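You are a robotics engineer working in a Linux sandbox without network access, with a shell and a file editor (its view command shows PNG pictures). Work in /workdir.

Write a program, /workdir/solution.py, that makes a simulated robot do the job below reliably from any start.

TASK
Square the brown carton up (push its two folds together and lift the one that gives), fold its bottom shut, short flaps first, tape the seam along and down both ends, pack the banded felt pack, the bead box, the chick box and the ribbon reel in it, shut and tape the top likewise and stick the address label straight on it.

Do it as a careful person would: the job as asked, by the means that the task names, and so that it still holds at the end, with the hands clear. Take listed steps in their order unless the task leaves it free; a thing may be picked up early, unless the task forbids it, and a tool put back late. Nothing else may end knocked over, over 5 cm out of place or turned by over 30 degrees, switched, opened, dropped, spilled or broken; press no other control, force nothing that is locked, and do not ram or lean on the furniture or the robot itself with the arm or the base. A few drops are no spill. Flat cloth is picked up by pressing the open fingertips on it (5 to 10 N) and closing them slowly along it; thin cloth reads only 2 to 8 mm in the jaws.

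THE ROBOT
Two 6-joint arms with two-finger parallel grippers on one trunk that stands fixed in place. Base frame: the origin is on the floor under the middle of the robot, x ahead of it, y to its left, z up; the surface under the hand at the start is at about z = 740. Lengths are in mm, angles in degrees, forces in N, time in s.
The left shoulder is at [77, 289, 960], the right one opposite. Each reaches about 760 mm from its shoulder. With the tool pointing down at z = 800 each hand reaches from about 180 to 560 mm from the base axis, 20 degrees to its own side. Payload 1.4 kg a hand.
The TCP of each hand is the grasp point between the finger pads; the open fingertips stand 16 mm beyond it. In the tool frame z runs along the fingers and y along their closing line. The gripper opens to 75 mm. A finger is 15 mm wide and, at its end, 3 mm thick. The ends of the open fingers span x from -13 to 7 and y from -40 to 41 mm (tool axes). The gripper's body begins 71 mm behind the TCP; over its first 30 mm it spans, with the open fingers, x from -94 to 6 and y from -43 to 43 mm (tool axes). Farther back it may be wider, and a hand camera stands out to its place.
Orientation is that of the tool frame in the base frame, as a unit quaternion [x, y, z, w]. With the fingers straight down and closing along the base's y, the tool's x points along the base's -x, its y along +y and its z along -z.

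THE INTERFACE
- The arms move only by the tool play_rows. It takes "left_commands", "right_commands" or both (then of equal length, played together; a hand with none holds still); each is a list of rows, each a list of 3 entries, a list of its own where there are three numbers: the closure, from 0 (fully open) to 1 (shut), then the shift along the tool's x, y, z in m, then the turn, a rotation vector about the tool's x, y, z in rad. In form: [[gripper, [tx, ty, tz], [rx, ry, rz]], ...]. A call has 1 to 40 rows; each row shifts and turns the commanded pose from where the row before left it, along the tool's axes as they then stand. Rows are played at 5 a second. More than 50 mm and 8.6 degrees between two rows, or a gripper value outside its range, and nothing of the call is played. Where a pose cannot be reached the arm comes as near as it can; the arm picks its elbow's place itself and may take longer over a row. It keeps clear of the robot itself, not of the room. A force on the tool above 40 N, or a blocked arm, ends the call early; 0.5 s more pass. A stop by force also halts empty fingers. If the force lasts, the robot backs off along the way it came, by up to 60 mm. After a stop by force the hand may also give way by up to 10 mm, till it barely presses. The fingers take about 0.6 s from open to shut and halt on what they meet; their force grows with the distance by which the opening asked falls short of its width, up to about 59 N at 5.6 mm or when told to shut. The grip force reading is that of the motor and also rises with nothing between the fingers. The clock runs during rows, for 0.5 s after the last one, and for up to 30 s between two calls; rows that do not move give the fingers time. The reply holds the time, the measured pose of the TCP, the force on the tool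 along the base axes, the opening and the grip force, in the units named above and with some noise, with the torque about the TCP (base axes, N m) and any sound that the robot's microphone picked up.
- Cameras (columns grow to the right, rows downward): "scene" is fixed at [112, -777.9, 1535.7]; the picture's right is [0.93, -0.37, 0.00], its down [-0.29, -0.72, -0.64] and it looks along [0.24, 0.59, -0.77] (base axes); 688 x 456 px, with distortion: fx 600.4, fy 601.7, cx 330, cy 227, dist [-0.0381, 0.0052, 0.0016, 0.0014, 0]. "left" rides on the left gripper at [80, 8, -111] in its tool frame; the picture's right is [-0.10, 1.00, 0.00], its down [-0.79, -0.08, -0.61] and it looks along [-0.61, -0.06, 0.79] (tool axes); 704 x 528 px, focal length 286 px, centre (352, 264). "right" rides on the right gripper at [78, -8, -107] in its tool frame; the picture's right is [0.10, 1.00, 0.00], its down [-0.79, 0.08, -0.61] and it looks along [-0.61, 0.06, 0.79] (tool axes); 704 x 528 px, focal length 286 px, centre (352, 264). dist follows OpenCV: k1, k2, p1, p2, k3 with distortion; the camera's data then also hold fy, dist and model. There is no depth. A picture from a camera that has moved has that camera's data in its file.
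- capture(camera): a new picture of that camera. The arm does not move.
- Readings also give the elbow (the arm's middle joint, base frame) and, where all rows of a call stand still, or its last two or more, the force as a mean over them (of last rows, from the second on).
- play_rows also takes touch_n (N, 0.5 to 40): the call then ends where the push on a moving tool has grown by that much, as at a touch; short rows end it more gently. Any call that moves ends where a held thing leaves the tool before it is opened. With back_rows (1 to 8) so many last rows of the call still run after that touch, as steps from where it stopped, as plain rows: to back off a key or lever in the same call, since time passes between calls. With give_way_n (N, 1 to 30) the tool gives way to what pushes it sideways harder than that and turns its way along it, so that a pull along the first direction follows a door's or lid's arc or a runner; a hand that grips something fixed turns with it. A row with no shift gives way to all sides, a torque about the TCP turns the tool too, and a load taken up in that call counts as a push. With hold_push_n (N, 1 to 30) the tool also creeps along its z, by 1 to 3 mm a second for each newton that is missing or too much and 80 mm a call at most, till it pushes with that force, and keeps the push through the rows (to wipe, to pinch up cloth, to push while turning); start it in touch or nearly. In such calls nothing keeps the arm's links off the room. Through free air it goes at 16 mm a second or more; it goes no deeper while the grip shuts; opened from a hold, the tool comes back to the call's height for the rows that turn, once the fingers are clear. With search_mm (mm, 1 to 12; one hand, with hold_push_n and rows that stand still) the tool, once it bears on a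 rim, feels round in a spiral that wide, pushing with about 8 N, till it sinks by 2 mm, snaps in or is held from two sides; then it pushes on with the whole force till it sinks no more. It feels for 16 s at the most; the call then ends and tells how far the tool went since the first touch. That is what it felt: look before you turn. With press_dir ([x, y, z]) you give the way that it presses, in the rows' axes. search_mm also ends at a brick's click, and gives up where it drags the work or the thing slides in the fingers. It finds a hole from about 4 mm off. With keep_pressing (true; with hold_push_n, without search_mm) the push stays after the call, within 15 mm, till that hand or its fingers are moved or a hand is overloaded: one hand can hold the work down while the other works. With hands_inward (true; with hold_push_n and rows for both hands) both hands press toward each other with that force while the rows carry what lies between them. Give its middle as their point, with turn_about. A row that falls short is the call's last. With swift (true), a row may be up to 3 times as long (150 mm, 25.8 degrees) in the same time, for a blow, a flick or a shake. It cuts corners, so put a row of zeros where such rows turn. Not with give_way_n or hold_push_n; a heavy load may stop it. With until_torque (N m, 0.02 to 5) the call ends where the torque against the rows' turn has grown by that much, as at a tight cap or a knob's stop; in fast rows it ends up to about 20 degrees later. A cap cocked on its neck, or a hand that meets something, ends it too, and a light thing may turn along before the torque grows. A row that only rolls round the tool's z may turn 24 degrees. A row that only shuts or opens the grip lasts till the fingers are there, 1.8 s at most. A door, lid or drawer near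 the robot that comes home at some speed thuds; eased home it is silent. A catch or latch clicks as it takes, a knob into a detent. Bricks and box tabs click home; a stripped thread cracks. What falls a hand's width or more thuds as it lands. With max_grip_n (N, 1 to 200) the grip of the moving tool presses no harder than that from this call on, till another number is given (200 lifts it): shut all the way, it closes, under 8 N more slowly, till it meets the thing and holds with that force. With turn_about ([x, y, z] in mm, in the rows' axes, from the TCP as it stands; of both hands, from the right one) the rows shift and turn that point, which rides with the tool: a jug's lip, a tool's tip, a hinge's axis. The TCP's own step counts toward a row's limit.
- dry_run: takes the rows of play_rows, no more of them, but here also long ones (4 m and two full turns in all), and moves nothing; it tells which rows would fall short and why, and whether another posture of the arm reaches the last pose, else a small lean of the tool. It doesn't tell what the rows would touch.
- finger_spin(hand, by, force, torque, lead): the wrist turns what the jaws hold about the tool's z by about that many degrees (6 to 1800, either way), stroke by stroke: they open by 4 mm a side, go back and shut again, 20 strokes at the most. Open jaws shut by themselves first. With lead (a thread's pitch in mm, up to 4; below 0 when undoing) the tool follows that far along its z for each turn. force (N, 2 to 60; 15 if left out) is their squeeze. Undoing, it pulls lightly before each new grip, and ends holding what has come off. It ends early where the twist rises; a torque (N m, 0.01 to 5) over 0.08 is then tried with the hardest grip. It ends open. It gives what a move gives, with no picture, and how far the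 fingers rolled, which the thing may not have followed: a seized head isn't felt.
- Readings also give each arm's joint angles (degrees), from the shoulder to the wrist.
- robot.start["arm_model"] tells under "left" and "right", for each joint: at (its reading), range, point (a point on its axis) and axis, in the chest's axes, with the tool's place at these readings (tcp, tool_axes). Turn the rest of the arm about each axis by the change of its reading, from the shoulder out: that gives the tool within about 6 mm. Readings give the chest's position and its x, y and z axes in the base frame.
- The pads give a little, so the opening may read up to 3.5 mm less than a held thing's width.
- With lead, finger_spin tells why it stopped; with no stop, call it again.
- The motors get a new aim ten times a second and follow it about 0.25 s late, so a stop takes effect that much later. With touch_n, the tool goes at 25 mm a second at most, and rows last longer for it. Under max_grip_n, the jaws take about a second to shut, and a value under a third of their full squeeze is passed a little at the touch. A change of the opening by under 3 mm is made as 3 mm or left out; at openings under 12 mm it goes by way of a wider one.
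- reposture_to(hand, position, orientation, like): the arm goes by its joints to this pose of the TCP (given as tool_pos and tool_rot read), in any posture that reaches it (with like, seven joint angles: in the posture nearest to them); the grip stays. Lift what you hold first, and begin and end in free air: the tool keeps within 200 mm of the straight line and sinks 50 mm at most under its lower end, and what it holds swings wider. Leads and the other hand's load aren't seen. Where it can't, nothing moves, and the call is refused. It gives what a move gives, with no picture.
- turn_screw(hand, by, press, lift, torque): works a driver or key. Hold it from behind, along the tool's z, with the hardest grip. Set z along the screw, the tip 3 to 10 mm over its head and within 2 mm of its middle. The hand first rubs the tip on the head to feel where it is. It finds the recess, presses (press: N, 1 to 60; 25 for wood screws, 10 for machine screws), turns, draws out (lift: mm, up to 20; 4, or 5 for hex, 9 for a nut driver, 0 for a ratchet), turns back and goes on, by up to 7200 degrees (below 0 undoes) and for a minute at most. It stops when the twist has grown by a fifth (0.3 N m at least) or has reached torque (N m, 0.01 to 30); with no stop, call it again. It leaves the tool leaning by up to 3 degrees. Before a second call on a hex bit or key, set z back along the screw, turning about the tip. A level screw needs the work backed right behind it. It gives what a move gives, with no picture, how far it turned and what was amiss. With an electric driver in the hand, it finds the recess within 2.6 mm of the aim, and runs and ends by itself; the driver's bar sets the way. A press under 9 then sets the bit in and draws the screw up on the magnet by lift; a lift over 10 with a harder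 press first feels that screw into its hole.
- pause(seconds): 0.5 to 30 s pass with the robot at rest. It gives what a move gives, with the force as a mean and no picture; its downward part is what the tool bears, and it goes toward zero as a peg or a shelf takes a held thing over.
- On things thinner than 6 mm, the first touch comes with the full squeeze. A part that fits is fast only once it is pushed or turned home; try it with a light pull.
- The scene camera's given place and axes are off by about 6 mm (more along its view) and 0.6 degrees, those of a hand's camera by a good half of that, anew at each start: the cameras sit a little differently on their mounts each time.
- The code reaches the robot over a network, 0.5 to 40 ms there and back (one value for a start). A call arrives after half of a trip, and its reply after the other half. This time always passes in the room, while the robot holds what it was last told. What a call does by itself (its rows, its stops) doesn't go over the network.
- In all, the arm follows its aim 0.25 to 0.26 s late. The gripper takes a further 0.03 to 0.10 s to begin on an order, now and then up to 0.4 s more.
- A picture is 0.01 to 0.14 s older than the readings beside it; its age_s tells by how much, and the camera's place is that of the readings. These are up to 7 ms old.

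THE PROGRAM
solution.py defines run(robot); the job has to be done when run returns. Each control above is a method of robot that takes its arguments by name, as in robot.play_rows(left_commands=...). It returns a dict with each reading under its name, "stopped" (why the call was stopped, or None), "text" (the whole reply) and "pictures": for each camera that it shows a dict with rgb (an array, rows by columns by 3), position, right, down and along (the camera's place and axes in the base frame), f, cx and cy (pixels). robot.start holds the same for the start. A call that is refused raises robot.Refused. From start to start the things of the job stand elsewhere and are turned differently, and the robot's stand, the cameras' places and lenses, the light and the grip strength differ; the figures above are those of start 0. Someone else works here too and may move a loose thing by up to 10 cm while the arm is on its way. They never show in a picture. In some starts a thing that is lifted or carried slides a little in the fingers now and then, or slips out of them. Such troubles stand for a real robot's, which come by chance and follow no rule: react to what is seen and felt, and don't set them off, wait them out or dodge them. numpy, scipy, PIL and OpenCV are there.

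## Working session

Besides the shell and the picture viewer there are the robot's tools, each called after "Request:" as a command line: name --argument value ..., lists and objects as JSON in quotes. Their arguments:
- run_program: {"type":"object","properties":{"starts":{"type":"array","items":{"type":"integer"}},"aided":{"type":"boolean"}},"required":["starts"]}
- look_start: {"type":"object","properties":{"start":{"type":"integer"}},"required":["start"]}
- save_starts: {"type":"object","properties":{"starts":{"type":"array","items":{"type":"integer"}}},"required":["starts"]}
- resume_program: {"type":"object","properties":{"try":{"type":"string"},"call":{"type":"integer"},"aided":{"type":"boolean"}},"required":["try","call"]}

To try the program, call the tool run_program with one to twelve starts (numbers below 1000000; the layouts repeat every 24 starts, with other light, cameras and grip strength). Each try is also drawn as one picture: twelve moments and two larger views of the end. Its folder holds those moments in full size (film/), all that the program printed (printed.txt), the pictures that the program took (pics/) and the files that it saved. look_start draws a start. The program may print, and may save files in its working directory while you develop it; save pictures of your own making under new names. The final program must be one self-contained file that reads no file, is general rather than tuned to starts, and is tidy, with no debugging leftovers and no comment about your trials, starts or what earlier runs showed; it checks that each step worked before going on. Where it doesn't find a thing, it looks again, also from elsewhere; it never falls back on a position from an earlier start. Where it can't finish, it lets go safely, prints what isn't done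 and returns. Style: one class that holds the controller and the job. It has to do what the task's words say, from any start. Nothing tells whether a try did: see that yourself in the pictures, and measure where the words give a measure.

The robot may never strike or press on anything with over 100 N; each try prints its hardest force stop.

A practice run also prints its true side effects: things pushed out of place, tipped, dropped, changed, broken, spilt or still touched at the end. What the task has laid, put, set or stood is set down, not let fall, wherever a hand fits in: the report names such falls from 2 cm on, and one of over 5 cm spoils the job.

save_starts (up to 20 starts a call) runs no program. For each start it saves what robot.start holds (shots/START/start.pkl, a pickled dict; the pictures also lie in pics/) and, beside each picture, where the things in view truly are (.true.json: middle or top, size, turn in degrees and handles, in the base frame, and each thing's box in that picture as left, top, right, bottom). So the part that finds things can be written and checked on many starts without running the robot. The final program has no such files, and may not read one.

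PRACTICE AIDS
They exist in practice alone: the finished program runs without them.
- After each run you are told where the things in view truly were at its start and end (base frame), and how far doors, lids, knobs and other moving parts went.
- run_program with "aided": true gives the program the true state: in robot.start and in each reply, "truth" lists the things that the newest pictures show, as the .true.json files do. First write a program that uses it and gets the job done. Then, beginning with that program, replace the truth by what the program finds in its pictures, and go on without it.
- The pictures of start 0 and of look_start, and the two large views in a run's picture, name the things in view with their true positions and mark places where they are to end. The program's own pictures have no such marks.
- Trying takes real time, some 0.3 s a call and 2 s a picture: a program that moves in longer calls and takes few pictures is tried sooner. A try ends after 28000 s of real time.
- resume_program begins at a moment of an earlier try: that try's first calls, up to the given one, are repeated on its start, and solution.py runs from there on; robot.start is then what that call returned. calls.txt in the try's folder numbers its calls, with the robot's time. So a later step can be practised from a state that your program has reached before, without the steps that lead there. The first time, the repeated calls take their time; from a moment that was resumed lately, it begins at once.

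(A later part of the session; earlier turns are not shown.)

```bash
cd /workdir; wc -l src/*.py; cat drv_all.py; cat rs.sh
```

```text
   203 src/10_geometry.py
   129 src/20_carton.py
    37 src/25_gun.py
    32 src/27_goods.py
   229 src/28_sight.py
   384 src/30_control.py
   268 src/35_look.py
   106 src/38_room.py
    63 src/40_square.py
   138 src/50_turn.py
    75 src/60_fold.py
   264 src/70_tape.py
   159 src/80_pack.py
    93 src/85_label.py
   103 src/90_job.py
  2283 total
import sys; sys.path.insert(0,'/workdir')
from x3 import *
@guarded
def run(robot):
    g=Dev(robot,None,at=1) if robot else Blind(1); go(g)
#!/bin/bash
# rs.sh RUN : short report
for d in /workdir/runs/$1_start*; do echo "--- ${d##*_}: $(grep '== step' $d/log.txt | tail -1 | cut -c1-50)"
grep -E 'survey|Trouble|FAIL|!!|label true|askew|False' $d/log.txt | grep -vE "heard': '[a-z, ]*'}" | sed -E 's/; the commanded.*//; s/Trouble while trying to //; s/(survey).*/\1&/; s/survey(survey.*)/\1/' | awk '/survey/{gsub(/ \[[^]]*\]/,"")}1' | cut -c1-190 | uniq -c | sed 's/^ *1 //' | head -${2:-14}; done
```

```bash
cd /workdir; cat src/70_tape.py
```

```text
    # ------------------------------------------------------------------ the tape gun

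    def gun_grip(self, place, heights):
        """Joint angles of the right arm for the taping grip on the lying gun, at these heights above it."""
        (origin, axes), (point, tool) = lying_gun(place), TAPING_GRIP
        return self.solve("right", origin + apply(axes, point) + times(heights, Z), axes @ tool)

    def grasp_gun(self, planner):
        """Take hold of the handle at the second knot of a way, and tell the way."""
        way = self.approach("gun", lambda: {"right": planner(self.places["gun"])})["right"]
        self.settle("right", way["q"][1])
        if not 17 < self.jaws("right", 0) < 29:
            self.release_gun(way["q"][:1])
            raise Trouble("the fingers missed the tape gun's handle")
        return way

    def release_gun(self, way_out):
        self.let_go("right", 48)
        self.play({"right": way_out + self.sag["right"]}, mm=20)

    def plan_slide(self, start, goal):
        """A way on which the hand takes the lying gun by its handle and slides it, about its roll, to a place."""
        along, pitch, roll, side = combinations((-180, -210, -235, -265), range(-40, 41, 10), (-24, -12, 0, 12, 24), (1, -1))
        tool = turn(X, roll) @ frame(times(sin(pitch), X) - times(cos(pitch), Z), times(side, X))
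        dislike = np.abs(along + 235) / 60 + np.abs(pitch) / 30 + np.abs(roll) / 3
        others, knots, crowding = self.within_reach("gun", "table"), [], 0
        for share, height, lifted in [(0, 70, 0), (0, 0, 0), *[(share, 6, 1) for share in np.linspace(0, 1, 6)], (1, 0, 0), (1, 70, 0)]:
            origin, axes = gun = lying_gun(between(start, goal, share, ROLL))
            crowding += np.maximum(GUN_BALLS[:, 3] + 10 - block_gaps(origin + GUN_BALLS[:, :3] @ axes.T, others), 0).max()
            knots.append(dict(place=origin + apply(axes, times(along, X) + 32 * Y) + times(height - 2 + lifted * np.abs(roll), Z),
                              axes=axes @ tool, dislike=dislike, blocks=others + [self.blocks["table"], *gun_blocks(gun).values()][:-1]))
        way = self.plan("right", knots, 0 * Z, 48, PARKED, rigid=True, touching=True)
        return way and {**way, "cost": way["cost"] + 2 * crowding, "goal": goal}

    def slide_gun(self, goal):
        """Slide the gun to a place, or as far toward it as the wrist can follow."""

        def planner(start):
            swing, ways = (goal[2] - start[2] + 180) % 360 - 180, []
            for swing in (swing, swing - 360 * np.sign(swing))[:1 + (abs(swing) > 90)]:
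                for share in (1, 0.6, 0.3):
                    way = self.plan_slide(start, between(start, vec(*goal[:2], start[2] + swing), share, ROLL))
                    ways += [(way["cost"] + (1 - share) * (200 + abs(swing)) + abs(swing) / 4, way)] if way else []
            return min(ways, key=lambda entry: entry[0])[1] if ways else None

        if not planner(self.places["gun"]):
            return self.draw_clear("gun", planner)
        way = self.grasp_gun(planner)
        self.follow({"right": way}, range(2, 9), mm=12, deg=4)
        self.note("gun", way["goal"])
        self.release_gun(way["q"][9:])
        if not self.glance("gun", ["right"]):
            self.locate("gun")

    def gun_lies_at(self, goal, mm=20, deg=9):
        first, last = (gun[0] + gun[1] @ ROLL for gun in map(lying_gun, (self.places["gun"], goal)))
        return np.linalg.norm(last - first) < mm and cos(goal[2] - self.places["gun"][2]) > cos(deg)

    def plan_take(self, place):
        """A way to the taping grip, which has the camera toward the gun's nose, and up with the gun."""
        q = self.gun_grip(place, [70, 0, 40, 90])
        room = min(margin(q).min(), self.clearance("right", q, self.surroundings("gun", "table")).min())
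        return dict(q=q, opening=48, room=room) if room > 3 else None

    def handy_place(self):
        """A place near the one at which the gun was found, and from which the hand can take it for taping."""
        start = self.gun_home

        def moved(step):
            return start + step - np.pad(((turn(Z, start[2] + step[2]) - turn(Z, start[2])) @ ROLL)[:2], (0, 1))

        def room(step):
            aside = 0.1 if self.ashore(patch(moved(step), -150, -50, 110)) > 10 else -0.3
            return min((self.plan_take(moved(step)) or {"room": -20})["room"], 18) - np.abs(step) @ vec(0.04, -aside, 0.02)

        return moved(max(np.column_stack(combinations((0, -40, -80), (0, -20), range(-20, 91, 5))), key=room))

    def gun_is_handy(self):
        way = self.plan_take(self.places["gun"])
        return bool(way) and self.gun_lies_at(self.handy_place(), *((40, 20) if way["room"] > 9 else ()))

    def ready_gun(self):
        self.slide_gun(self.handy_place())

    def take_gun(self):
        self.achieve("turn the tape gun to the hand", self.ready_gun, self.gun_is_handy)
        way = self.grasp_gun(self.plan_take)
        gun = lying_gun(self.places["gun"])
        position, tool = self.pose("right")
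        point, axes = TAPING_GRIP
        held = tool.T @ gun[1]
        held = frame(held[:, 2] - Y * held[1, 2], held[:, 0] - Y * held[1, 0])
        self.gun_in_hand = -held @ (gun[1].T @ (position - gun[0]) * vec(1, 0, 1) + point * Y), held
        self.hold("right", "gun", load=np.column_stack([self.gun_in_hand[0] + GUN_BALLS[:, :3] @ held.T, GUN_BALLS[:, 3]]))
        self.gun_sight = self.view("right").mask("gun")
        self.play({"right": way["q"][2:] + self.sag["right"]}, mm=12)
        self.check_gun()

    def check_gun(self):
        """The hand's camera has to show the gun as it did when the jaws had shut on it, but for what a glare may hide."""
        sight = self.view("right").mask("gun")
        less, more = sorted((sight.sum(), self.gun_sight.sum()))
        if (sight & self.gun_sight).sum() < max(0.85 * less, 0.5 * more):
            raise Trouble("the tape gun has slid in the fingers")

    def gun_aim(self, origin, axes, force=0 * Z, weight=GUN_WEIGHT):
        """The aim at which the held gun's roller stands at a place and pushes with a force."""
        point, held = self.gun_in_hand
        q = self.solve("right", origin, axes @ held.T, point)
        return self.loaded("right", q, force, point) + self.loaded("right", q, weight * Z, point + held @ GUN_MASS) - q

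    def lay_gun(self):
        self.places["gun"] = self.handy_place()
        origin, axes = lying_gun(self.places["gun"])
        self.travel({"right": self.gun_aim(origin + 60 * Z, axes)})
        self.play({"right": [self.gun_aim(origin + 8 * Z, axes), self.gun_aim(origin, axes, weight=0)]}, mm=8)
        self.release_gun(self.gun_grip(self.places["gun"], [30, 70]))

    # ------------------------------------------------------------------ taping

    def roll(self, lane, along, height, tilt, into=None, push=0.0, feel=True, mm=6.0):
        """One step of the roller in the plane of the seam: it pushes into a face and keeps its place otherwise.

        The lane holds the carton's pose, the force found so far, how far off its faces were felt and the tape's
        sounds. Tells by how much the roller missed its place.
        """
        centre, axes = lane["box"]
        point = self.gun_in_hand[0]
        place, force = vec(along, 0, height) + lane["shift"], lane["force"]
        if into is not None:
            place, force = place + GUN_GIVE * into * push, force + into * (push - force @ into)
        if not self.play({"right": [self.gun_aim(centre + axes @ place, axes @ rolling(tilt), axes @ force)]}, mm=mm):
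            raise Trouble("the tape gun was stopped")
        lane["heard"] += re.findall("rip|snap", str(self.reading["heard"]))
        miss = place - axes.T @ (self.pose("right", point=point)[0] - centre)
        if np.linalg.norm(miss / vec(50, 25, 60)) > 1:
            raise Trouble("the tape gun ran off the seam")
        motion = self.jacobian("right", self.angles("right"), point) @ axes
        lane["force"] = force + np.clip(0.8 * np.linalg.solve(1000 * motion.T @ (motion / STIFFNESS[:, None]), miss), -2, 2)
        if into is not None and feel:
            lane["shift"] = np.clip(lane["shift"] - into * (miss @ into), -12, 12)
        return miss

    def roller_angles(self, lane, along, height, tilt):
        centre, axes = lane["box"]
        return self.gun_aim(centre + axes @ vec(along, 0, height), axes @ rolling(tilt), weight=0)

    def new_lane(self):
        centre, axes = self.box
        return dict(box=(centre, axes * vec(-1, -1, 1)), force=0 * Z, shift=0 * Z, heard=[])

    def hold_flaps(self):
        """The left hand's open fingertips shut both long flaps and hold the carton down."""

        def planner():
            blocks = self.surroundings("carton") + [whole_carton(self.box, (FLAP, 0))]
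            knots = [hold_knot(self.box, *step, blocks) for step in ((75, 0), (45, 0), (25, 6), (10, 11), (0, 16))]
            beside = self.roller_angles(self.new_lane(), -98, ON_TOP, -5)
            return {"left": self.plan("left", knots, TIP, 60, beside, rigid=True, touching=True)}

        self.track(self.approach("carton", planner), range(1, 5), gain=0.5, most=20)
        self.expect(self.box, SHUT, self.bends[5:])

    def plan_hold(self, lane):
        """A way on which the left hand's shut fingertips hold the carton down on its tape, out of the gun's way."""
        centre, axes = self.box
        blocks = self.surroundings("carton") + [whole_carton(self.box, (FLAP, 0))]
        beside = [self.roller_angles(lane, *step) for step in ((90, ON_TOP, -52), (ON_WALL, -3, -52), (ON_WALL, -3, -25))]
        tools, ways = ATTITUDES[ATTITUDES[:, 2, 2] < -cos(45)], []
        for along, across in ((0, 10), (25, 10), (0, 35), (25, 35), (-20, 35), (0, 55)):
            spot = centre + axes @ vec(along, across, HALF_HEIGHT + CARD / 2)
            knots = [press_knot(spot + height * Z, Z, force, blocks, tools) for height, force in ((40, 0), (3, 0), (0, 15))]
            ways.append(self.plan("left", knots, TIP, 0, dict(q=beside, opening=22), rigid=True, touching=True))
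        return min(filter(None, ways), key=lambda way: way["cost"], default=None)

    def lane_room(self, lane):
        """How far the right arm stays from the ends of its joints and from the robot's beam while it tapes."""
        q = np.array([self.roller_angles(lane, *step) for step in (
            (-152, -2, -3), (-ON_WALL, ON_TOP, -3), (5, ON_TOP, -32), (90, ON_TOP, -52), (ON_WALL, ON_TOP, -52), (ON_WALL, -3, -52),
            (ON_WALL, -3, -25), (ON_WALL + 40, 40, -40))])
        return min(margin(q).min(), self.clearance("right", q, [self.blocks["beam"]]).min() + 5)

    def tape_up(self, lane):
        """Stick the tape on the right end wall, roll up it and set the roller on the seam."""
        centre, axes = lane["box"]
        self.travel({"right": self.gun_aim(centre + axes @ vec(-152, 0, -2), axes @ rolling(-3))})
        for along in (-145, -134):
            self.roll(lane, along, -3, -3)
        self.check_gun()
        for push in (3, 4.5, 6, 7, 8):
            if push <= 6 or not lane["heard"]:
                self.roll(lane, -ON_WALL, -3, -3, X, push)
        for height, push in ((12, 5.5), (30, 5), (43, 4.5), (48, 2)):
            self.roll(lane, -ON_WALL, height, -3, X, push, feel=height < 40)
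        if lane["heard"][-1:] != ["rip"]:
            raise Trouble("the tape didn't take on the end wall")
        lane["heard"] = ["rip"]
        self.roll(lane, -ON_WALL - 1, 58, -3, X, 1, feel=False)
        for along, height in ((-118, ON_TOP + 1), (-107, ON_TOP + 1), (-103, ON_TOP)):
            self.roll(lane, along, height, -3)
        for along, push in ((-101, 1), (-97, 4), (-89, 7), (-78, 9)):
            self.roll(lane, along, ON_TOP, -3, -Z, push)

    def tape_down(self, lane):
        """Roll over the left edge and down the end wall; tells whether the tape came all this way in one piece."""
        for along, push, ease in ((98, 7, 1), (104, 4, 0.8), (117, 1, 0.6), (119, 1, 1), (121, 1, 1), (123, 1, 1), (125, 1, 1)):
            lane["force"][0] *= ease
            miss = self.roll(lane, along, ON_TOP, -52, -Z, push, feel=False)
            if miss[2] > 6 or along - miss[0] > 113:
                break
        lane["force"][2], lane["shift"][2] = 0, min(lane["shift"][2], 0)
        self.roll(lane, ON_WALL + 2, 50, -52, -X, 0, feel=False)
        for push in (2, 1, 0, 0):
            if self.roll(lane, ON_WALL, 44, -52, -X, push, feel=False)[2] > -7:
                break
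        for height, push in ((41, 5), (27, 5.5), (14, 5.5)):
            self.roll(lane, ON_WALL, height, -52, -X, push)
        whole = "snap" not in lane["heard"]
        self.roll(lane, ON_WALL, -1, -52, -X, 5.5)
        return whole

    def cut_tape(self, lane):
        """Tip the blade into the tape till it snaps, and back off."""
        for push in (3.5, 1):
            for height, tilt in ((-1, -44), (-2, -37), (-3, -31), (-3, -25), (0, -18), (2, -12)):
                if lane["heard"][-1] == "rip":
                    self.roll(lane, ON_WALL, height, tilt, -X, push, feel=False)
            self.roll(lane, ON_WALL + 5, 0, -40, -X, 0, feel=False)
            if lane["heard"][-1] == "snap":
                return self.roll(lane, ON_WALL + 40, 40, -40, mm=12)
        raise Trouble("the tape wasn't cut")

    def tape(self):
        """With the gun in hand, tape up the right end wall, along the seam and down the left end wall, and cut."""
        lane = self.new_lane()
        holding = {"left": self.plan_hold(lane)}
        if not holding["left"] or self.lane_room(lane) < 2:
            raise NoWay("the hands find no way along the seam")
        self.hold_flaps()
        self.tape_up(lane)
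        self.lift_off("left", 60 * Z - 50 * self.box[1][:, 0])
        self.park("left")
        for along, tilt in ((-55, -12), (-25, -22), (5, -32), (35, -42), (65, -50), (90, -52)):
            self.roll(lane, along, ON_TOP, tilt, -Z, 8, mm=8)
        self.arrive(holding)
        self.follow(holding, [1, 2])
        whole = self.tape_down(lane)
        self.cut_tape(lane)
        self.lift_off("left", 50 * Z)
        self.park("left")
        if not whole:
            raise Trouble("the tape broke on the seam")

    def seal(self):
        """Tape the seam, lay the gun down and see whether the tape covers the seam all along."""
        self.bring(self.work, WORK_AZIMUTH)
        self.achieve("take the tape gun", self.take_gun)
        self.tape()
        self.lay_gun()
        colours = self.on_top(self.locate("carton"))
        taped = (np.abs(colours - np.nanmedian(colours)) > 0.08).any(0)
        if min(self.bends[3:5]) < 72 or taped[:, 33:42].mean() < 0.85:
            raise Trouble("the tape doesn't hold the seam")
```

```bash
cd /workdir; cat src/30_control.py src/90_job.py
```

```text
class Packer:
    """The controller of both arms, and the job."""

    def __init__(self, robot):
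        self.robot = robot
        self.reading = robot.start
        self.random = np.random.default_rng(0)
        self.calibration = {hand: np.zeros(15) for hand in SIDE}
        self.error = dict(self.calibration)
        self.white, self.places = {}, {}
        self.box = self.bends = self.corner = self.work = self.gun_home = self.gun_in_hand = self.gun_sight = self.way_back = None
        self.last_seen, self.lost, self.attempt, self.cramped = (None, None), [], 0, False
        self.aim = {hand: self.angles(hand) for hand in SIDE}
        self.sag = {hand: np.zeros(6) for hand in SIDE}
        self.opening = {hand: STROKE for hand in SIDE}
        self.held = dict.fromkeys(SIDE)
        self.load = dict.fromkeys(SIDE, NO_LOAD)
        self.blocks = {"table": (vec(500, 0, TABLE - 100), np.eye(3), vec(900, 1200, 100)),
                       "beam": (vec(50, 0, 820), np.eye(3), vec(115, 495, 55)), "mast": (vec(-20, 0, 1200), np.eye(3), vec(45, 45, 340))}

    # ------------------------------------------------------------------ kinematics

    def angles(self, hand):
        """The arm's joint angles as they read now."""
        axes = Rotation.from_quat(self.reading[hand + "_tool_rot"]).as_matrix()
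        fine = inverse(hand, np.array(self.reading[hand + "_tool_pos"], float), axes)
        coarse = np.delete(np.array(self.reading[hand + "_joint angles"], float), 2)
        return fine if np.abs(fine - coarse).max() < 1 else coarse

    def pose(self, hand, q=None, point=(0, 0, 0)):
        """Where a point of the tool truly is, and the tool's axes, at these joint readings or now."""
        q = self.angles(hand) if q is None else q
        position, axes = forward(hand, q + offsets(q, self.error[hand]))[:2]
        return position + self.error[hand][6:9] + apply(axes, point), axes

    def solve(self, hand, place, axes, point=(0, 0, 0)):
        """Joint readings that bring a point of the tool to a place."""
        position = place - apply(axes, point) - self.error[hand][6:9]
        q = inverse(hand, position, np.broadcast_to(axes, position.shape + (3,)))
        return q - offsets(q - self.error[hand][:6], self.error[hand])

    def jacobian(self, hand, q, point):
        """The point's motion (m) for a radian of each joint, one joint a row."""
        position, axes, (shoulder, elbow, wrist, neck), link = forward(hand, q + offsets(q, self.error[hand]))
        place, side, across = position + apply(axes, point), SIDE[hand], link[..., 1]
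        joints = ((-side * Z, vec(60, 300 * side, 0)), (across, shoulder), (across, elbow), (across, wrist),
                  (-side * link[..., 0], neck), (-side * axes[..., 2], neck))
        return np.stack([np.cross(axis, place - origin) for axis, origin in joints], -2) / 1000

    def loaded(self, hand, q, force, point):
        """The aim at which the soft arm stands at q while the point pushes with the force."""
        return q + np.degrees(apply(self.jacobian(hand, q, point), force) / STIFFNESS)

    def push(self, hand, point):
        """The force with which a point of the tool pushes, from how far the joints have given way."""
        q = self.angles(hand)
        weight = 1 / vec(6, 6, 6, 1, 1, 1)
        torque = STIFFNESS * np.radians(self.aim[hand] - self.sag[hand] - q)
        return np.linalg.lstsq(weight[:, None] * self.jacobian(hand, q, point), weight * torque, rcond=None)[0]

    # ------------------------------------------------------------------ planning

    def balls(self, hand, q, opening=None):
        """Centres and radii of the balls that fill the hand, its load and the arm."""
        position, axes, (shoulder, elbow, wrist, neck), link = forward(hand, q + offsets(q, self.error[hand]))
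        local = np.vstack([hand_balls(self.opening[hand] if opening is None else opening), self.load[hand]])
        arm = [neck + link @ vec(-63, 0, 0), neck + link @ vec(-55, 0, -45), wrist]
        arm += [wrist + (elbow - wrist) * share for share in (0.2, 0.4, 0.6, 0.8, 1)]
        arm += [elbow + (shoulder - elbow) * share for share in (0.25, 0.5)]
        centres = np.concatenate([position[..., None, :] + local[:, :3] @ np.swapaxes(axes, -1, -2),
                                  np.stack(arm, -2)], -2)
        return centres + self.error[hand][6:9], np.r_[local[:, 3], 36, 32, 42, [38] * 5, 40, 40]

    def clearance(self, hand, q, blocks, opening=None, touching=False):
        """The least gap to the blocks and to the robot; if the fingertips touch, the load may, and less counts as much near them.

        The robot keeps its hands off its beam as if they were open.
        """
        centres, radii = self.balls(hand, q, opening)
        gaps = block_gaps(centres, blocks) - radii
        if touching:
            behind = 16 - hand_balls(0)[:, 2]
            fingers = gaps[..., :len(behind)]
            fingers[...] = np.where(behind < 5, 25, fingers * np.maximum(50 / behind, 1))
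            gaps[..., len(behind):-10] = 25
        elbow, middle = centres[..., -3:-2, :], centres[..., -1:, :]
        upper_arm = elbow + (middle - elbow) * vec(0.8, 1.2, 1.6, 2, 2)[:, None] - times((0, 0, 0, 0, 55), Z)
        tips = self.pose(hand, q[..., None, :], OPEN_TIPS)[0]
        return np.min([gaps.min(-1), block_gaps(tips, [self.blocks["beam"]]).min(-1) - 5,
                       ball_gaps((centres[..., :-8, :], radii[:-8]), (upper_arm, np.full(5, 55)))], 0)

    def arms_gap(self, hand, q, other_q, opening=None, other_opening=None):
        return ball_gaps(self.balls(hand, q, opening), self.balls(OTHER[hand], other_q, other_opening))

    def surroundings(self, *without):
        return [block for name, block in self.blocks.items() if not name.startswith(without)]

    def within_reach(self, *without):
        """The surroundings for a hand that has to go as far out as it can; what stands at the back leans away from it."""
        centre, axes, half = self.blocks["back"]
        return self.surroundings("back", *without) + [(centre + 70 * X, axes, half)]

    def forget(self, *names):
        self.blocks = {name: block for name, block in self.blocks.items() if not name.startswith(names)}

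    def plan(self, hand, knots, point, opening, beside=None, rigid=False, touching=False):
        """The best way through knots, each of which offers many poses for a point of the tool.

        A knot is a dict of place, axes, blocks and, if need be, force and dislike. A rigid way takes the same one
        of the poses at every knot. The other arm stands at beside, or goes through it knot by knot.
        """
        found = []
        for knot in knots:
            q = self.solve(hand, knot["place"], knot["axes"], point).reshape(-1, 6)
            room = np.minimum(margin(q), margin(self.loaded(hand, q, knot.get("force", 0 * Z), point)))
            found.append((q, np.where(room > 1.5, np.maximum(14 - room, 0) ** 2 / 25 + knot.get("dislike", 0), np.inf)))
        able = np.isfinite(sum(cost for _, cost in found)) if rigid else True
        total, trail = None, []
        for number, (knot, (q, cost)) in enumerate(zip(knots, found)):
            index = np.flatnonzero(able & np.isfinite(cost))
            gap = self.clearance(hand, q[index], knot["blocks"], opening, touching)
            index, cost = index[gap > 0], (cost[index] + np.maximum(22 - gap, 0) ** 3 / 700)[gap > 0]
            if beside is not None:
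                other = beside["q"][number] if isinstance(beside, dict) else beside
                gap = self.arms_gap(hand, q[index], other, opening, beside["opening"] if isinstance(beside, dict) else None)
                index, cost = index[gap > ARMS_APART], (cost + np.maximum(55 - gap, 0) ** 2 / 150)[gap > ARMS_APART]
            if not len(index):
                return None
            before = np.zeros(len(index), int)
            if total is not None:
                last, last_q = trail[-1][:2]
                a, b = q[index], last_q
                step = ((a * a).sum(1)[:, None] + (b * b).sum(1) - 2 * a @ b.T) / 300
                step = np.where(index[:, None] == last, step, np.inf if rigid else step + step ** 2 / 8 + 0.3) + total
                before, cost = step.argmin(1), cost + step.min(1)
            total = cost
            trail.append((index, q[index], before))
            if rigid:
                able = np.isin(np.arange(len(q)), index)
        choice, indices, way = total.argmin(), [], []
        for index, q, before in trail[::-1]:
            indices, way, choice = [index[choice]] + indices, [q[choice]] + way, before[choice]
        force = np.array([knot.get("force", 0 * Z) for knot in knots])
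        return dict(q=np.array(way), aims=self.loaded(hand, np.array(way), force, point), index=indices[0],
                    cost=total.min(), opening=opening)

    def plan_one(self, hand, what, knots, point, opening, **manner):
        way = self.plan(hand, knots, point, opening, self.angles(OTHER[hand]), **manner)
        if way is None:
            raise NoWay(f"the {hand} hand finds no way to {what}")
        return way

    def plan_both(self, what, tasks):
        """Ways for both hands that keep clear of each other; a task holds the arguments of plan."""
        pairs = []
        for hand in SIDE:
            first = self.plan(hand, **tasks[hand])
            second = first and self.plan(OTHER[hand], beside=first, **tasks[OTHER[hand]])
            if second:
                pairs.append({hand: first, OTHER[hand]: second})
        if not pairs:
            raise NoWay(f"the hands find no way to {what}")
        return min(pairs, key=lambda pair: sum(way["cost"] for way in pair.values()))

    def route(self, hand, goal, other_q, blocks, opening):
        """Knots of a way through free air from where the arm is to the goal, or None."""

        def gaps(q):
            return np.minimum(self.clearance(hand, q, blocks, opening), self.arms_gap(hand, q, other_q, opening) - ARMS_APART + 15)

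        def way_out(q):
            position, axes = self.pose(hand, q)
            ends = self.solve(hand, position + 55 * np.vstack([-axes[:, 2], Z, unit(self.random.normal(size=(60, 3)))]), axes)
            room = np.minimum(gaps(q + (ends - q) * vec(0.15, 0.3, 0.5, 1)[:, None, None]), 40).sum(0)
            return ends[np.argmax(np.where(margin(ends) > min(3, margin(q)), room, -np.inf))] if gaps(q) < 28 else q

        def rate(vias):
            knots = np.concatenate([np.broadcast_to(first, (len(vias), 1, 6)), vias, np.broadcast_to(last, (len(vias), 1, 6))], 1)
            legs = np.diff(knots, axis=1)
            gap = gaps(knots[:, :-1, None] + legs[:, :, None] * np.linspace(0, 1, 10, endpoint=False)[:, None])
            length = np.linalg.norm(legs * vec(2, 2, 1.5, 1, 1, 0.7), axis=-1)
            crowding = (np.maximum(35 - gap, 0) ** 2).mean(2) * (length + 3) / 150
            return (length + crowding).sum(1) + 30 * np.maximum(least + 8 - gap.min((1, 2)), 0)

        start = self.angles(hand)
        if gaps(blend([start, goal], np.linspace(0, 1, 60))).min() > min(28, gaps(np.array([start, goal])).min() - 1):
            return np.array([goal])
        first, last = way_out(start), way_out(goal)
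        least = min(10, gaps(np.array([first, last])).min() - 8)
        for attempt in range(6):
            vias = blend([first, last], vec(0.25, 0.5, 0.75))
            for spread in (22 + 8 * attempt, 20, 14, 14, 9, 9, 6, 6, 4):
                noise = self.random.normal(size=(32, 3, 6)) * 0.6 + self.random.normal(size=(32, 1, 6)) * 0.8
                noise *= self.random.random((32, 3, 1)) * (self.random.random((32, 1, 6)) < 0.7)
                trials = np.clip(np.vstack([[vias], vias + spread * noise]), LOWEST + 5, HIGHEST - 5)
                vias = trials[rate(trials).argmin()]
            knots = np.vstack([first, vias, last])
            if gaps(blend(knots, np.linspace(0, 4, 150))).min() > least:
                return np.vstack([knots, goal])
        return None

    # ------------------------------------------------------------------ moving

    def call(self, name, **arguments):
        reply = getattr(self.robot, name)(**arguments)
        self.reading = {**self.reading, "heard": None, **reply}
        return reply

    def play(self, ways, openings=None, mm=10.0, deg=3.0, **manner):
        """Take the arms' aims through knots, knot by knot together; tells whether they got through."""
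        for hand in ways:
            self.opening[hand] = (openings or {}).get(hand, self.opening[hand])
        knots = {hand: np.vstack([self.aim[hand], way]) for hand, way in ways.items()}
        count = max(len(way) for way in knots.values()) - 1
        fine = np.linspace(0, count, 24 * count + 1)
        effort = np.full(len(fine) - 1, 1e-4)
        for hand, way in knots.items():
            q = blend(way, fine * (len(way) - 1) / count)
            position, axes = forward(hand, q)[:2]
            effort = np.max([effort, np.linalg.norm(np.diff(position, axis=0), axis=1) / mm,
                             angle_between(axes[1:], axes[:-1]) / deg, np.abs(np.diff(q, axis=0)).max(1) / 10], 0)
        effort = np.r_[0, np.cumsum(effort)]
        steps = np.interp(np.linspace(0, effort[-1], int(np.ceil(effort[-1])) + 1), effort, fine)
        first = 0
        while first < len(steps) - 1:
            commands, ends = {}, {}
            for hand, way in knots.items():
                q = np.vstack([self.aim[hand], blend(way, steps[first + 1:first + 41] * (len(way) - 1) / count)])
                commands[hand + "_commands"], ends[hand] = self.rows(hand, q), q[-1]
            reading = self.call("play_rows", **commands, **manner)
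            if not reading["stopped"] and not any("out of reach" in key for key in reading):
                self.aim.update(ends)
                first += 40
                continue
            self.aim.update({hand: self.angles(hand) for hand in ways})
            slip = re.search(r"row (\d+) \((\w+) hand\): the held thing left", reading["stopped"] or "")
            if not slip or self.held.get(slip.group(2)):
                if slip:
                    name = self.lose(slip.group(2))
                    self.lost += [name] * (name in self.places)
                    raise Trouble(f"the {name} has slipped out of the fingers")
                return False
            first += int(slip.group(1)) - 1
        return True

    def rows(self, hand, q):
        """Rows of play_rows that lead through these joint angles."""
        position, axes = forward(hand, q)[:2]
        back = np.swapaxes(axes[:-1], 1, 2)
        shifts = apply(back, np.diff(position, axis=0)) / 1000
        turns = Rotation.from_matrix(back @ axes[1:]).as_rotvec()
        closure = float(1 - self.opening[hand] / STROKE)
        return [[closure, s.tolist(), t.tolist()] for s, t in zip(shifts, turns)]

    def hold(self, hand, name, grip=None, load=NO_LOAD):
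        """Note what a hand has taken; the grip is the thing's pose in the tool's frame, the load its balls."""
        self.held[hand], self.load[hand] = (name, grip), load
        self.forget(name)

    def lose(self, hand):
        """Note that a hand is empty again and tell what it held, which counts as being where it was till it has been seen."""
        name, _ = self.held[hand] or (None, None)
        self.held[hand], self.load[hand] = None, NO_LOAD
        if name in self.places:
            self.note(name, self.places[name])
        return name

    def let_go(self, hand, opening):
        self.lose(hand)
        self.jaws(hand, opening, max_grip_n=200)

    def jaws(self, hand, opening, **manner):
        """Open or shut the jaws and tell how wide they stand."""
        self.opening[hand] = opening
        row = [float(1 - opening / STROKE), [0, 0, 0], [0, 0, 0]]
        return self.call("play_rows", **{hand + "_commands": [row] * 2}, **manner)[hand + "_grip_width"]

    def travel(self, goals, openings=None, blocks=None, mm=40.0, deg=7.5):
        """Take one arm or both through free air to new joint angles."""
        blocks = blocks or self.surroundings()
        openings = {hand: (openings or {}).get(hand, self.opening[hand]) for hand in goals}
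        widest = {hand: max(openings[hand], self.opening[hand]) for hand in goals}
        for order in (list(goals), list(goals)[::-1])[:len(goals)]:
            places, ways = {hand: self.angles(hand) for hand in SIDE}, {}
            for hand in order:
                ways[hand] = self.route(hand, goals[hand], places[OTHER[hand]], blocks, widest[hand])
                places[hand] = goals[hand]
            if all(way is not None for way in ways.values()):
                break
        else:
            raise NoWay("there is no free way for the arms")
        moves = [{hand: way} for hand, way in ways.items()]
        if len(ways) == 2:
            both = [blend(np.vstack([self.aim[hand], ways[hand]]), np.linspace(0, len(ways[hand]), 40)) for hand in SIDE]
            if self.arms_gap("left", *both, widest["left"], widest["right"]).min() > ARMS_APART:
                moves = [ways]
        for move in moves:
            if not self.play(move, openings, mm, deg):
                raise Trouble("an arm was stopped on its way")

    def lift_off(self, hand, shift):
        position, axes = self.pose(hand)
        self.play({hand: self.solve(hand, position + np.array([10 * Z, shift]), axes) + self.sag[hand]}, mm=15)

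    def draw_back(self, hand):
        """Ease an arm and take it out of what it was at: back along its fingers, then up."""
        position, axes = self.pose(hand)
        way = self.solve(hand, position + np.vstack([0 * Z, 25 * (Z - axes[:, 2]) + times(range(0, 200, 25), Z)]), axes)
        clear = self.clearance(hand, way, self.surroundings()) > 25
        last = np.argmax(np.r_[clear[:-1] | (margin(way[1:]) < 2), True])
        self.play({hand: np.clip(way[:last + 1] + self.sag[hand], LOWEST + 0.3, HIGHEST - 0.3)}, mm=15)

    def park(self, *hands):
        goals = {hand: PARKED for hand in hands if np.abs(self.aim[hand] - PARKED).max() > 2}
        if goals:
            self.travel(goals)

    def arrive(self, ways, blocks=None):
        """Travel to the first knots of planned ways and learn how far the arms sag there."""
        self.travel({hand: way["q"][0] + self.sag[hand] for hand, way in ways.items()},
                    {hand: way["opening"] for hand, way in ways.items()}, blocks)
        for hand in ways:
            self.sag[hand] += 0.7 * (self.aim[hand] - self.angles(hand) - self.sag[hand])

    def best_hand(self, planner):
        """The cheaper of the two hands' ways."""
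        ways = {hand: planner(hand) for hand in SIDE}
        hand = min(SIDE, key=lambda hand: ways[hand]["cost"] if ways[hand] else np.inf)
        return {hand: ways[hand]}

    def begin(self, name, planner):
        ways = planner()
        if not all(ways.values()):
            raise NoWay(f"the hands find no way to the {name}")
        self.park(*[hand for hand in SIDE if hand not in ways and not self.held[hand]])
        self.arrive(ways)
        return ways

    def approach(self, name, planner):
        """Go to the start of ways to a thing and look at it from there; tells the ways for where it is then."""
        ways = self.begin(name, planner)
        for _ in range(4):
            before = self.corners(name)
            if not self.glance(name, ways):
                if "carton" in name:
                    raise Trouble("the carton isn't where it was")
                self.locate(name)
            elif name == "carton":
                return ways
            ways = self.begin(name, planner)
            if np.linalg.norm(self.corners(name) - before, axis=1).max() < 15:
                return ways
        raise Trouble(f"the {name} doesn't stay put")

    def settle(self, hand, q, mm=12.0, deg=4.0):
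        """Go to joint angles and make up once for how far the arm falls short of them."""
        for _ in range(2):
            self.play({hand: [q + self.sag[hand]]}, mm=mm, deg=deg)
            self.sag[hand] = self.sag[hand] + 0.8 * (q - self.angles(hand))

    def follow(self, ways, knots, mm=8.0, deg=3.0, trim=None, opening=None):
        """Go through some knots of planned ways, with their forces."""
        aims = {hand: np.clip(way["aims"][list(knots)] + self.sag[hand] + (trim or {}).get(hand, 0), LOWEST + 0.3, HIGHEST - 0.3)
                for hand, way in ways.items()}
        if not self.play(aims, None if opening is None else dict.fromkeys(ways, opening), mm, deg):
            raise Trouble("an arm was stopped at its work")

    def track(self, ways, knots, trim=None, gain=0.8, most=14.0, within=np.inf, **manner):
        """Follow planned ways knot by knot, making up for forces that differ from the planned ones.

        A knot is tried up to three times, till the fingertips have come within some distance of it.
        """
        trim = trim or {hand: np.zeros(6) for hand in ways}
        for number in knots:
            for _ in range(3):
                self.follow(ways, [number], trim=trim, **manner)
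                for hand, way in ways.items():
                    if np.linalg.norm(self.push(hand, TIP)) < most:
                        trim[hand] = trim[hand] + gain * (way["q"][number] - self.angles(hand))
                if all(np.linalg.norm(self.pose(hand, point=TIP)[0] - self.pose(hand, way["q"][number], TIP)[0]) < within
                       for hand, way in ways.items()):
                    break
        return trim

    # ------------------------------------------------------------------ the job

    def look_round(self):
        """Find all things; what stands behind them is kept clear of as a whole."""
        self.blocks.update(things=(vec(500, 0, TABLE + 40), np.eye(3), vec(450, 900, 45)),
                           back=(vec(800, -250, 885), np.eye(3), vec(190, 330, 145)))
        missing = [name for name, score in self.survey(self.tour(5 * self.attempt)).items() if score < FAIR_MATCH]
        if missing:
            self.forget(*TURNS, "carton")
            self.places = {}
            raise Trouble(f"the {missing[0]} can't be found")
        self.forget("things")
        self.gun_home = self.places["gun"]
        self.blocks["back"] = vec(self.places["feeder"][0] + 300, -100, 885), np.eye(3), vec(200, 500, 145)

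    def put_down(self, hand):
        """Set down what a hand holds."""
        name, _ = self.held[hand]
        if name == "gun":
            self.lay_gun()
        elif name in GOODS:
            self.set_down(hand, self.free_places(name, [], self.places[name]))

    def recover(self):
        """After trouble: let go of the carton, draw the hands back, put down what they hold and look at the carton."""
        for hand in SIDE:
            if self.held[hand] and self.held[hand][0] == "flap":
                self.let_go(hand, 40)
            self.draw_back(hand)
        for hand in SIDE:
            if self.held[hand]:
                with suppress(Trouble):
                    self.put_down(hand)
        while self.lost:
            with suppress(Trouble):
                self.locate(self.lost.pop())
        if self.places:
            self.locate("carton" if self.box else "flat carton")

    def achieve(self, what, step, reached=None):
        """Do a step till it has reached its end; without a test for that, till it goes through."""
        last = None
        for attempt in range(ATTEMPTS):
            if reached and reached():
                return
            self.attempt, self.cramped = attempt, isinstance(last, NoWay)
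            try:
                step()
                if not reached:
                    return
            except Trouble as trouble:
                print(f"Trouble while trying to {what}: {trouble}.")
                last = trouble
                self.recover()
        if not (reached and reached()):
            raise Stuck(f"{ATTEMPTS} attempts to {what} have failed")

    def stands(self):
        return abs(self.box[1][2, 2]) > 0.7

    def steps(self):
        """The job: for each step its words, its action and, unless it checks itself, a test for its end."""

        def shut(end):
            return [(f"fold the {end}'s short flaps", self.fold_short, lambda: min(self.bends[1:3]) > 22),
                    (f"crease the {end}'s short flaps", self.crease_short, None),
                    (f"fold the {end}'s long flaps", self.fold_long, lambda: min(self.bends[3:5]) > 36),
                    (f"tape the {end}", self.seal, None)]

        return [("find the things", self.look_round, None),
                ("turn the tape gun to the hand", self.ready_gun, self.gun_is_handy),
                ("square the carton up", self.square, lambda: self.box is not None),
                ("stand it bottom up", lambda: self.stand_up(
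                    standing(self.work + LAG, WORK_AZIMUTH, HALF_HEIGHT + FLAP + 3), (FLAP, FLAP), OUTSIDE), self.stands),
                *shut("bottom"),
                ("lay the carton down", self.lay_down, lambda: not self.stands()),
                ("stand it top up", lambda: self.stand_up(
                    standing(PACKING[:2], PACKING[2] - 90, HALF_HEIGHT + 5), (FLAP, 2), CROSSWISE), self.stands),
                *[(f"pack the {name}", lambda name=name: self.pack(name), None) for name in STOWAGE],
                ("choose a place for the packed carton", lambda: self.choose_work(TOP_WORK), None),
                *shut("top"),
                ("put the tape gun back", lambda: self.slide_gun(self.gun_home), lambda: self.gun_lies_at(self.gun_home)),
                ("stick the label on", self.label, None),
                ("take the hands away", lambda: self.park(*SIDE), None)]

    def work_through(self):
        """Do the job; where it can't be finished, let go safely and tell what is left."""
        steps = self.steps()
        try:
            while steps:
                self.achieve(*steps[0])
                steps.pop(0)
            print("The carton is packed, taped and labelled.")
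        except (Trouble, Stuck, self.robot.Refused) as trouble:
            print(f"Giving up: {trouble}. Not done: {'; '.join(step[0] for step in steps)}.")
            for last_step in (self.recover, lambda: self.park(*SIDE)):
                with suppress(Trouble, self.robot.Refused):
                    last_step()


def run(robot):
    Packer(robot).work_through()
```

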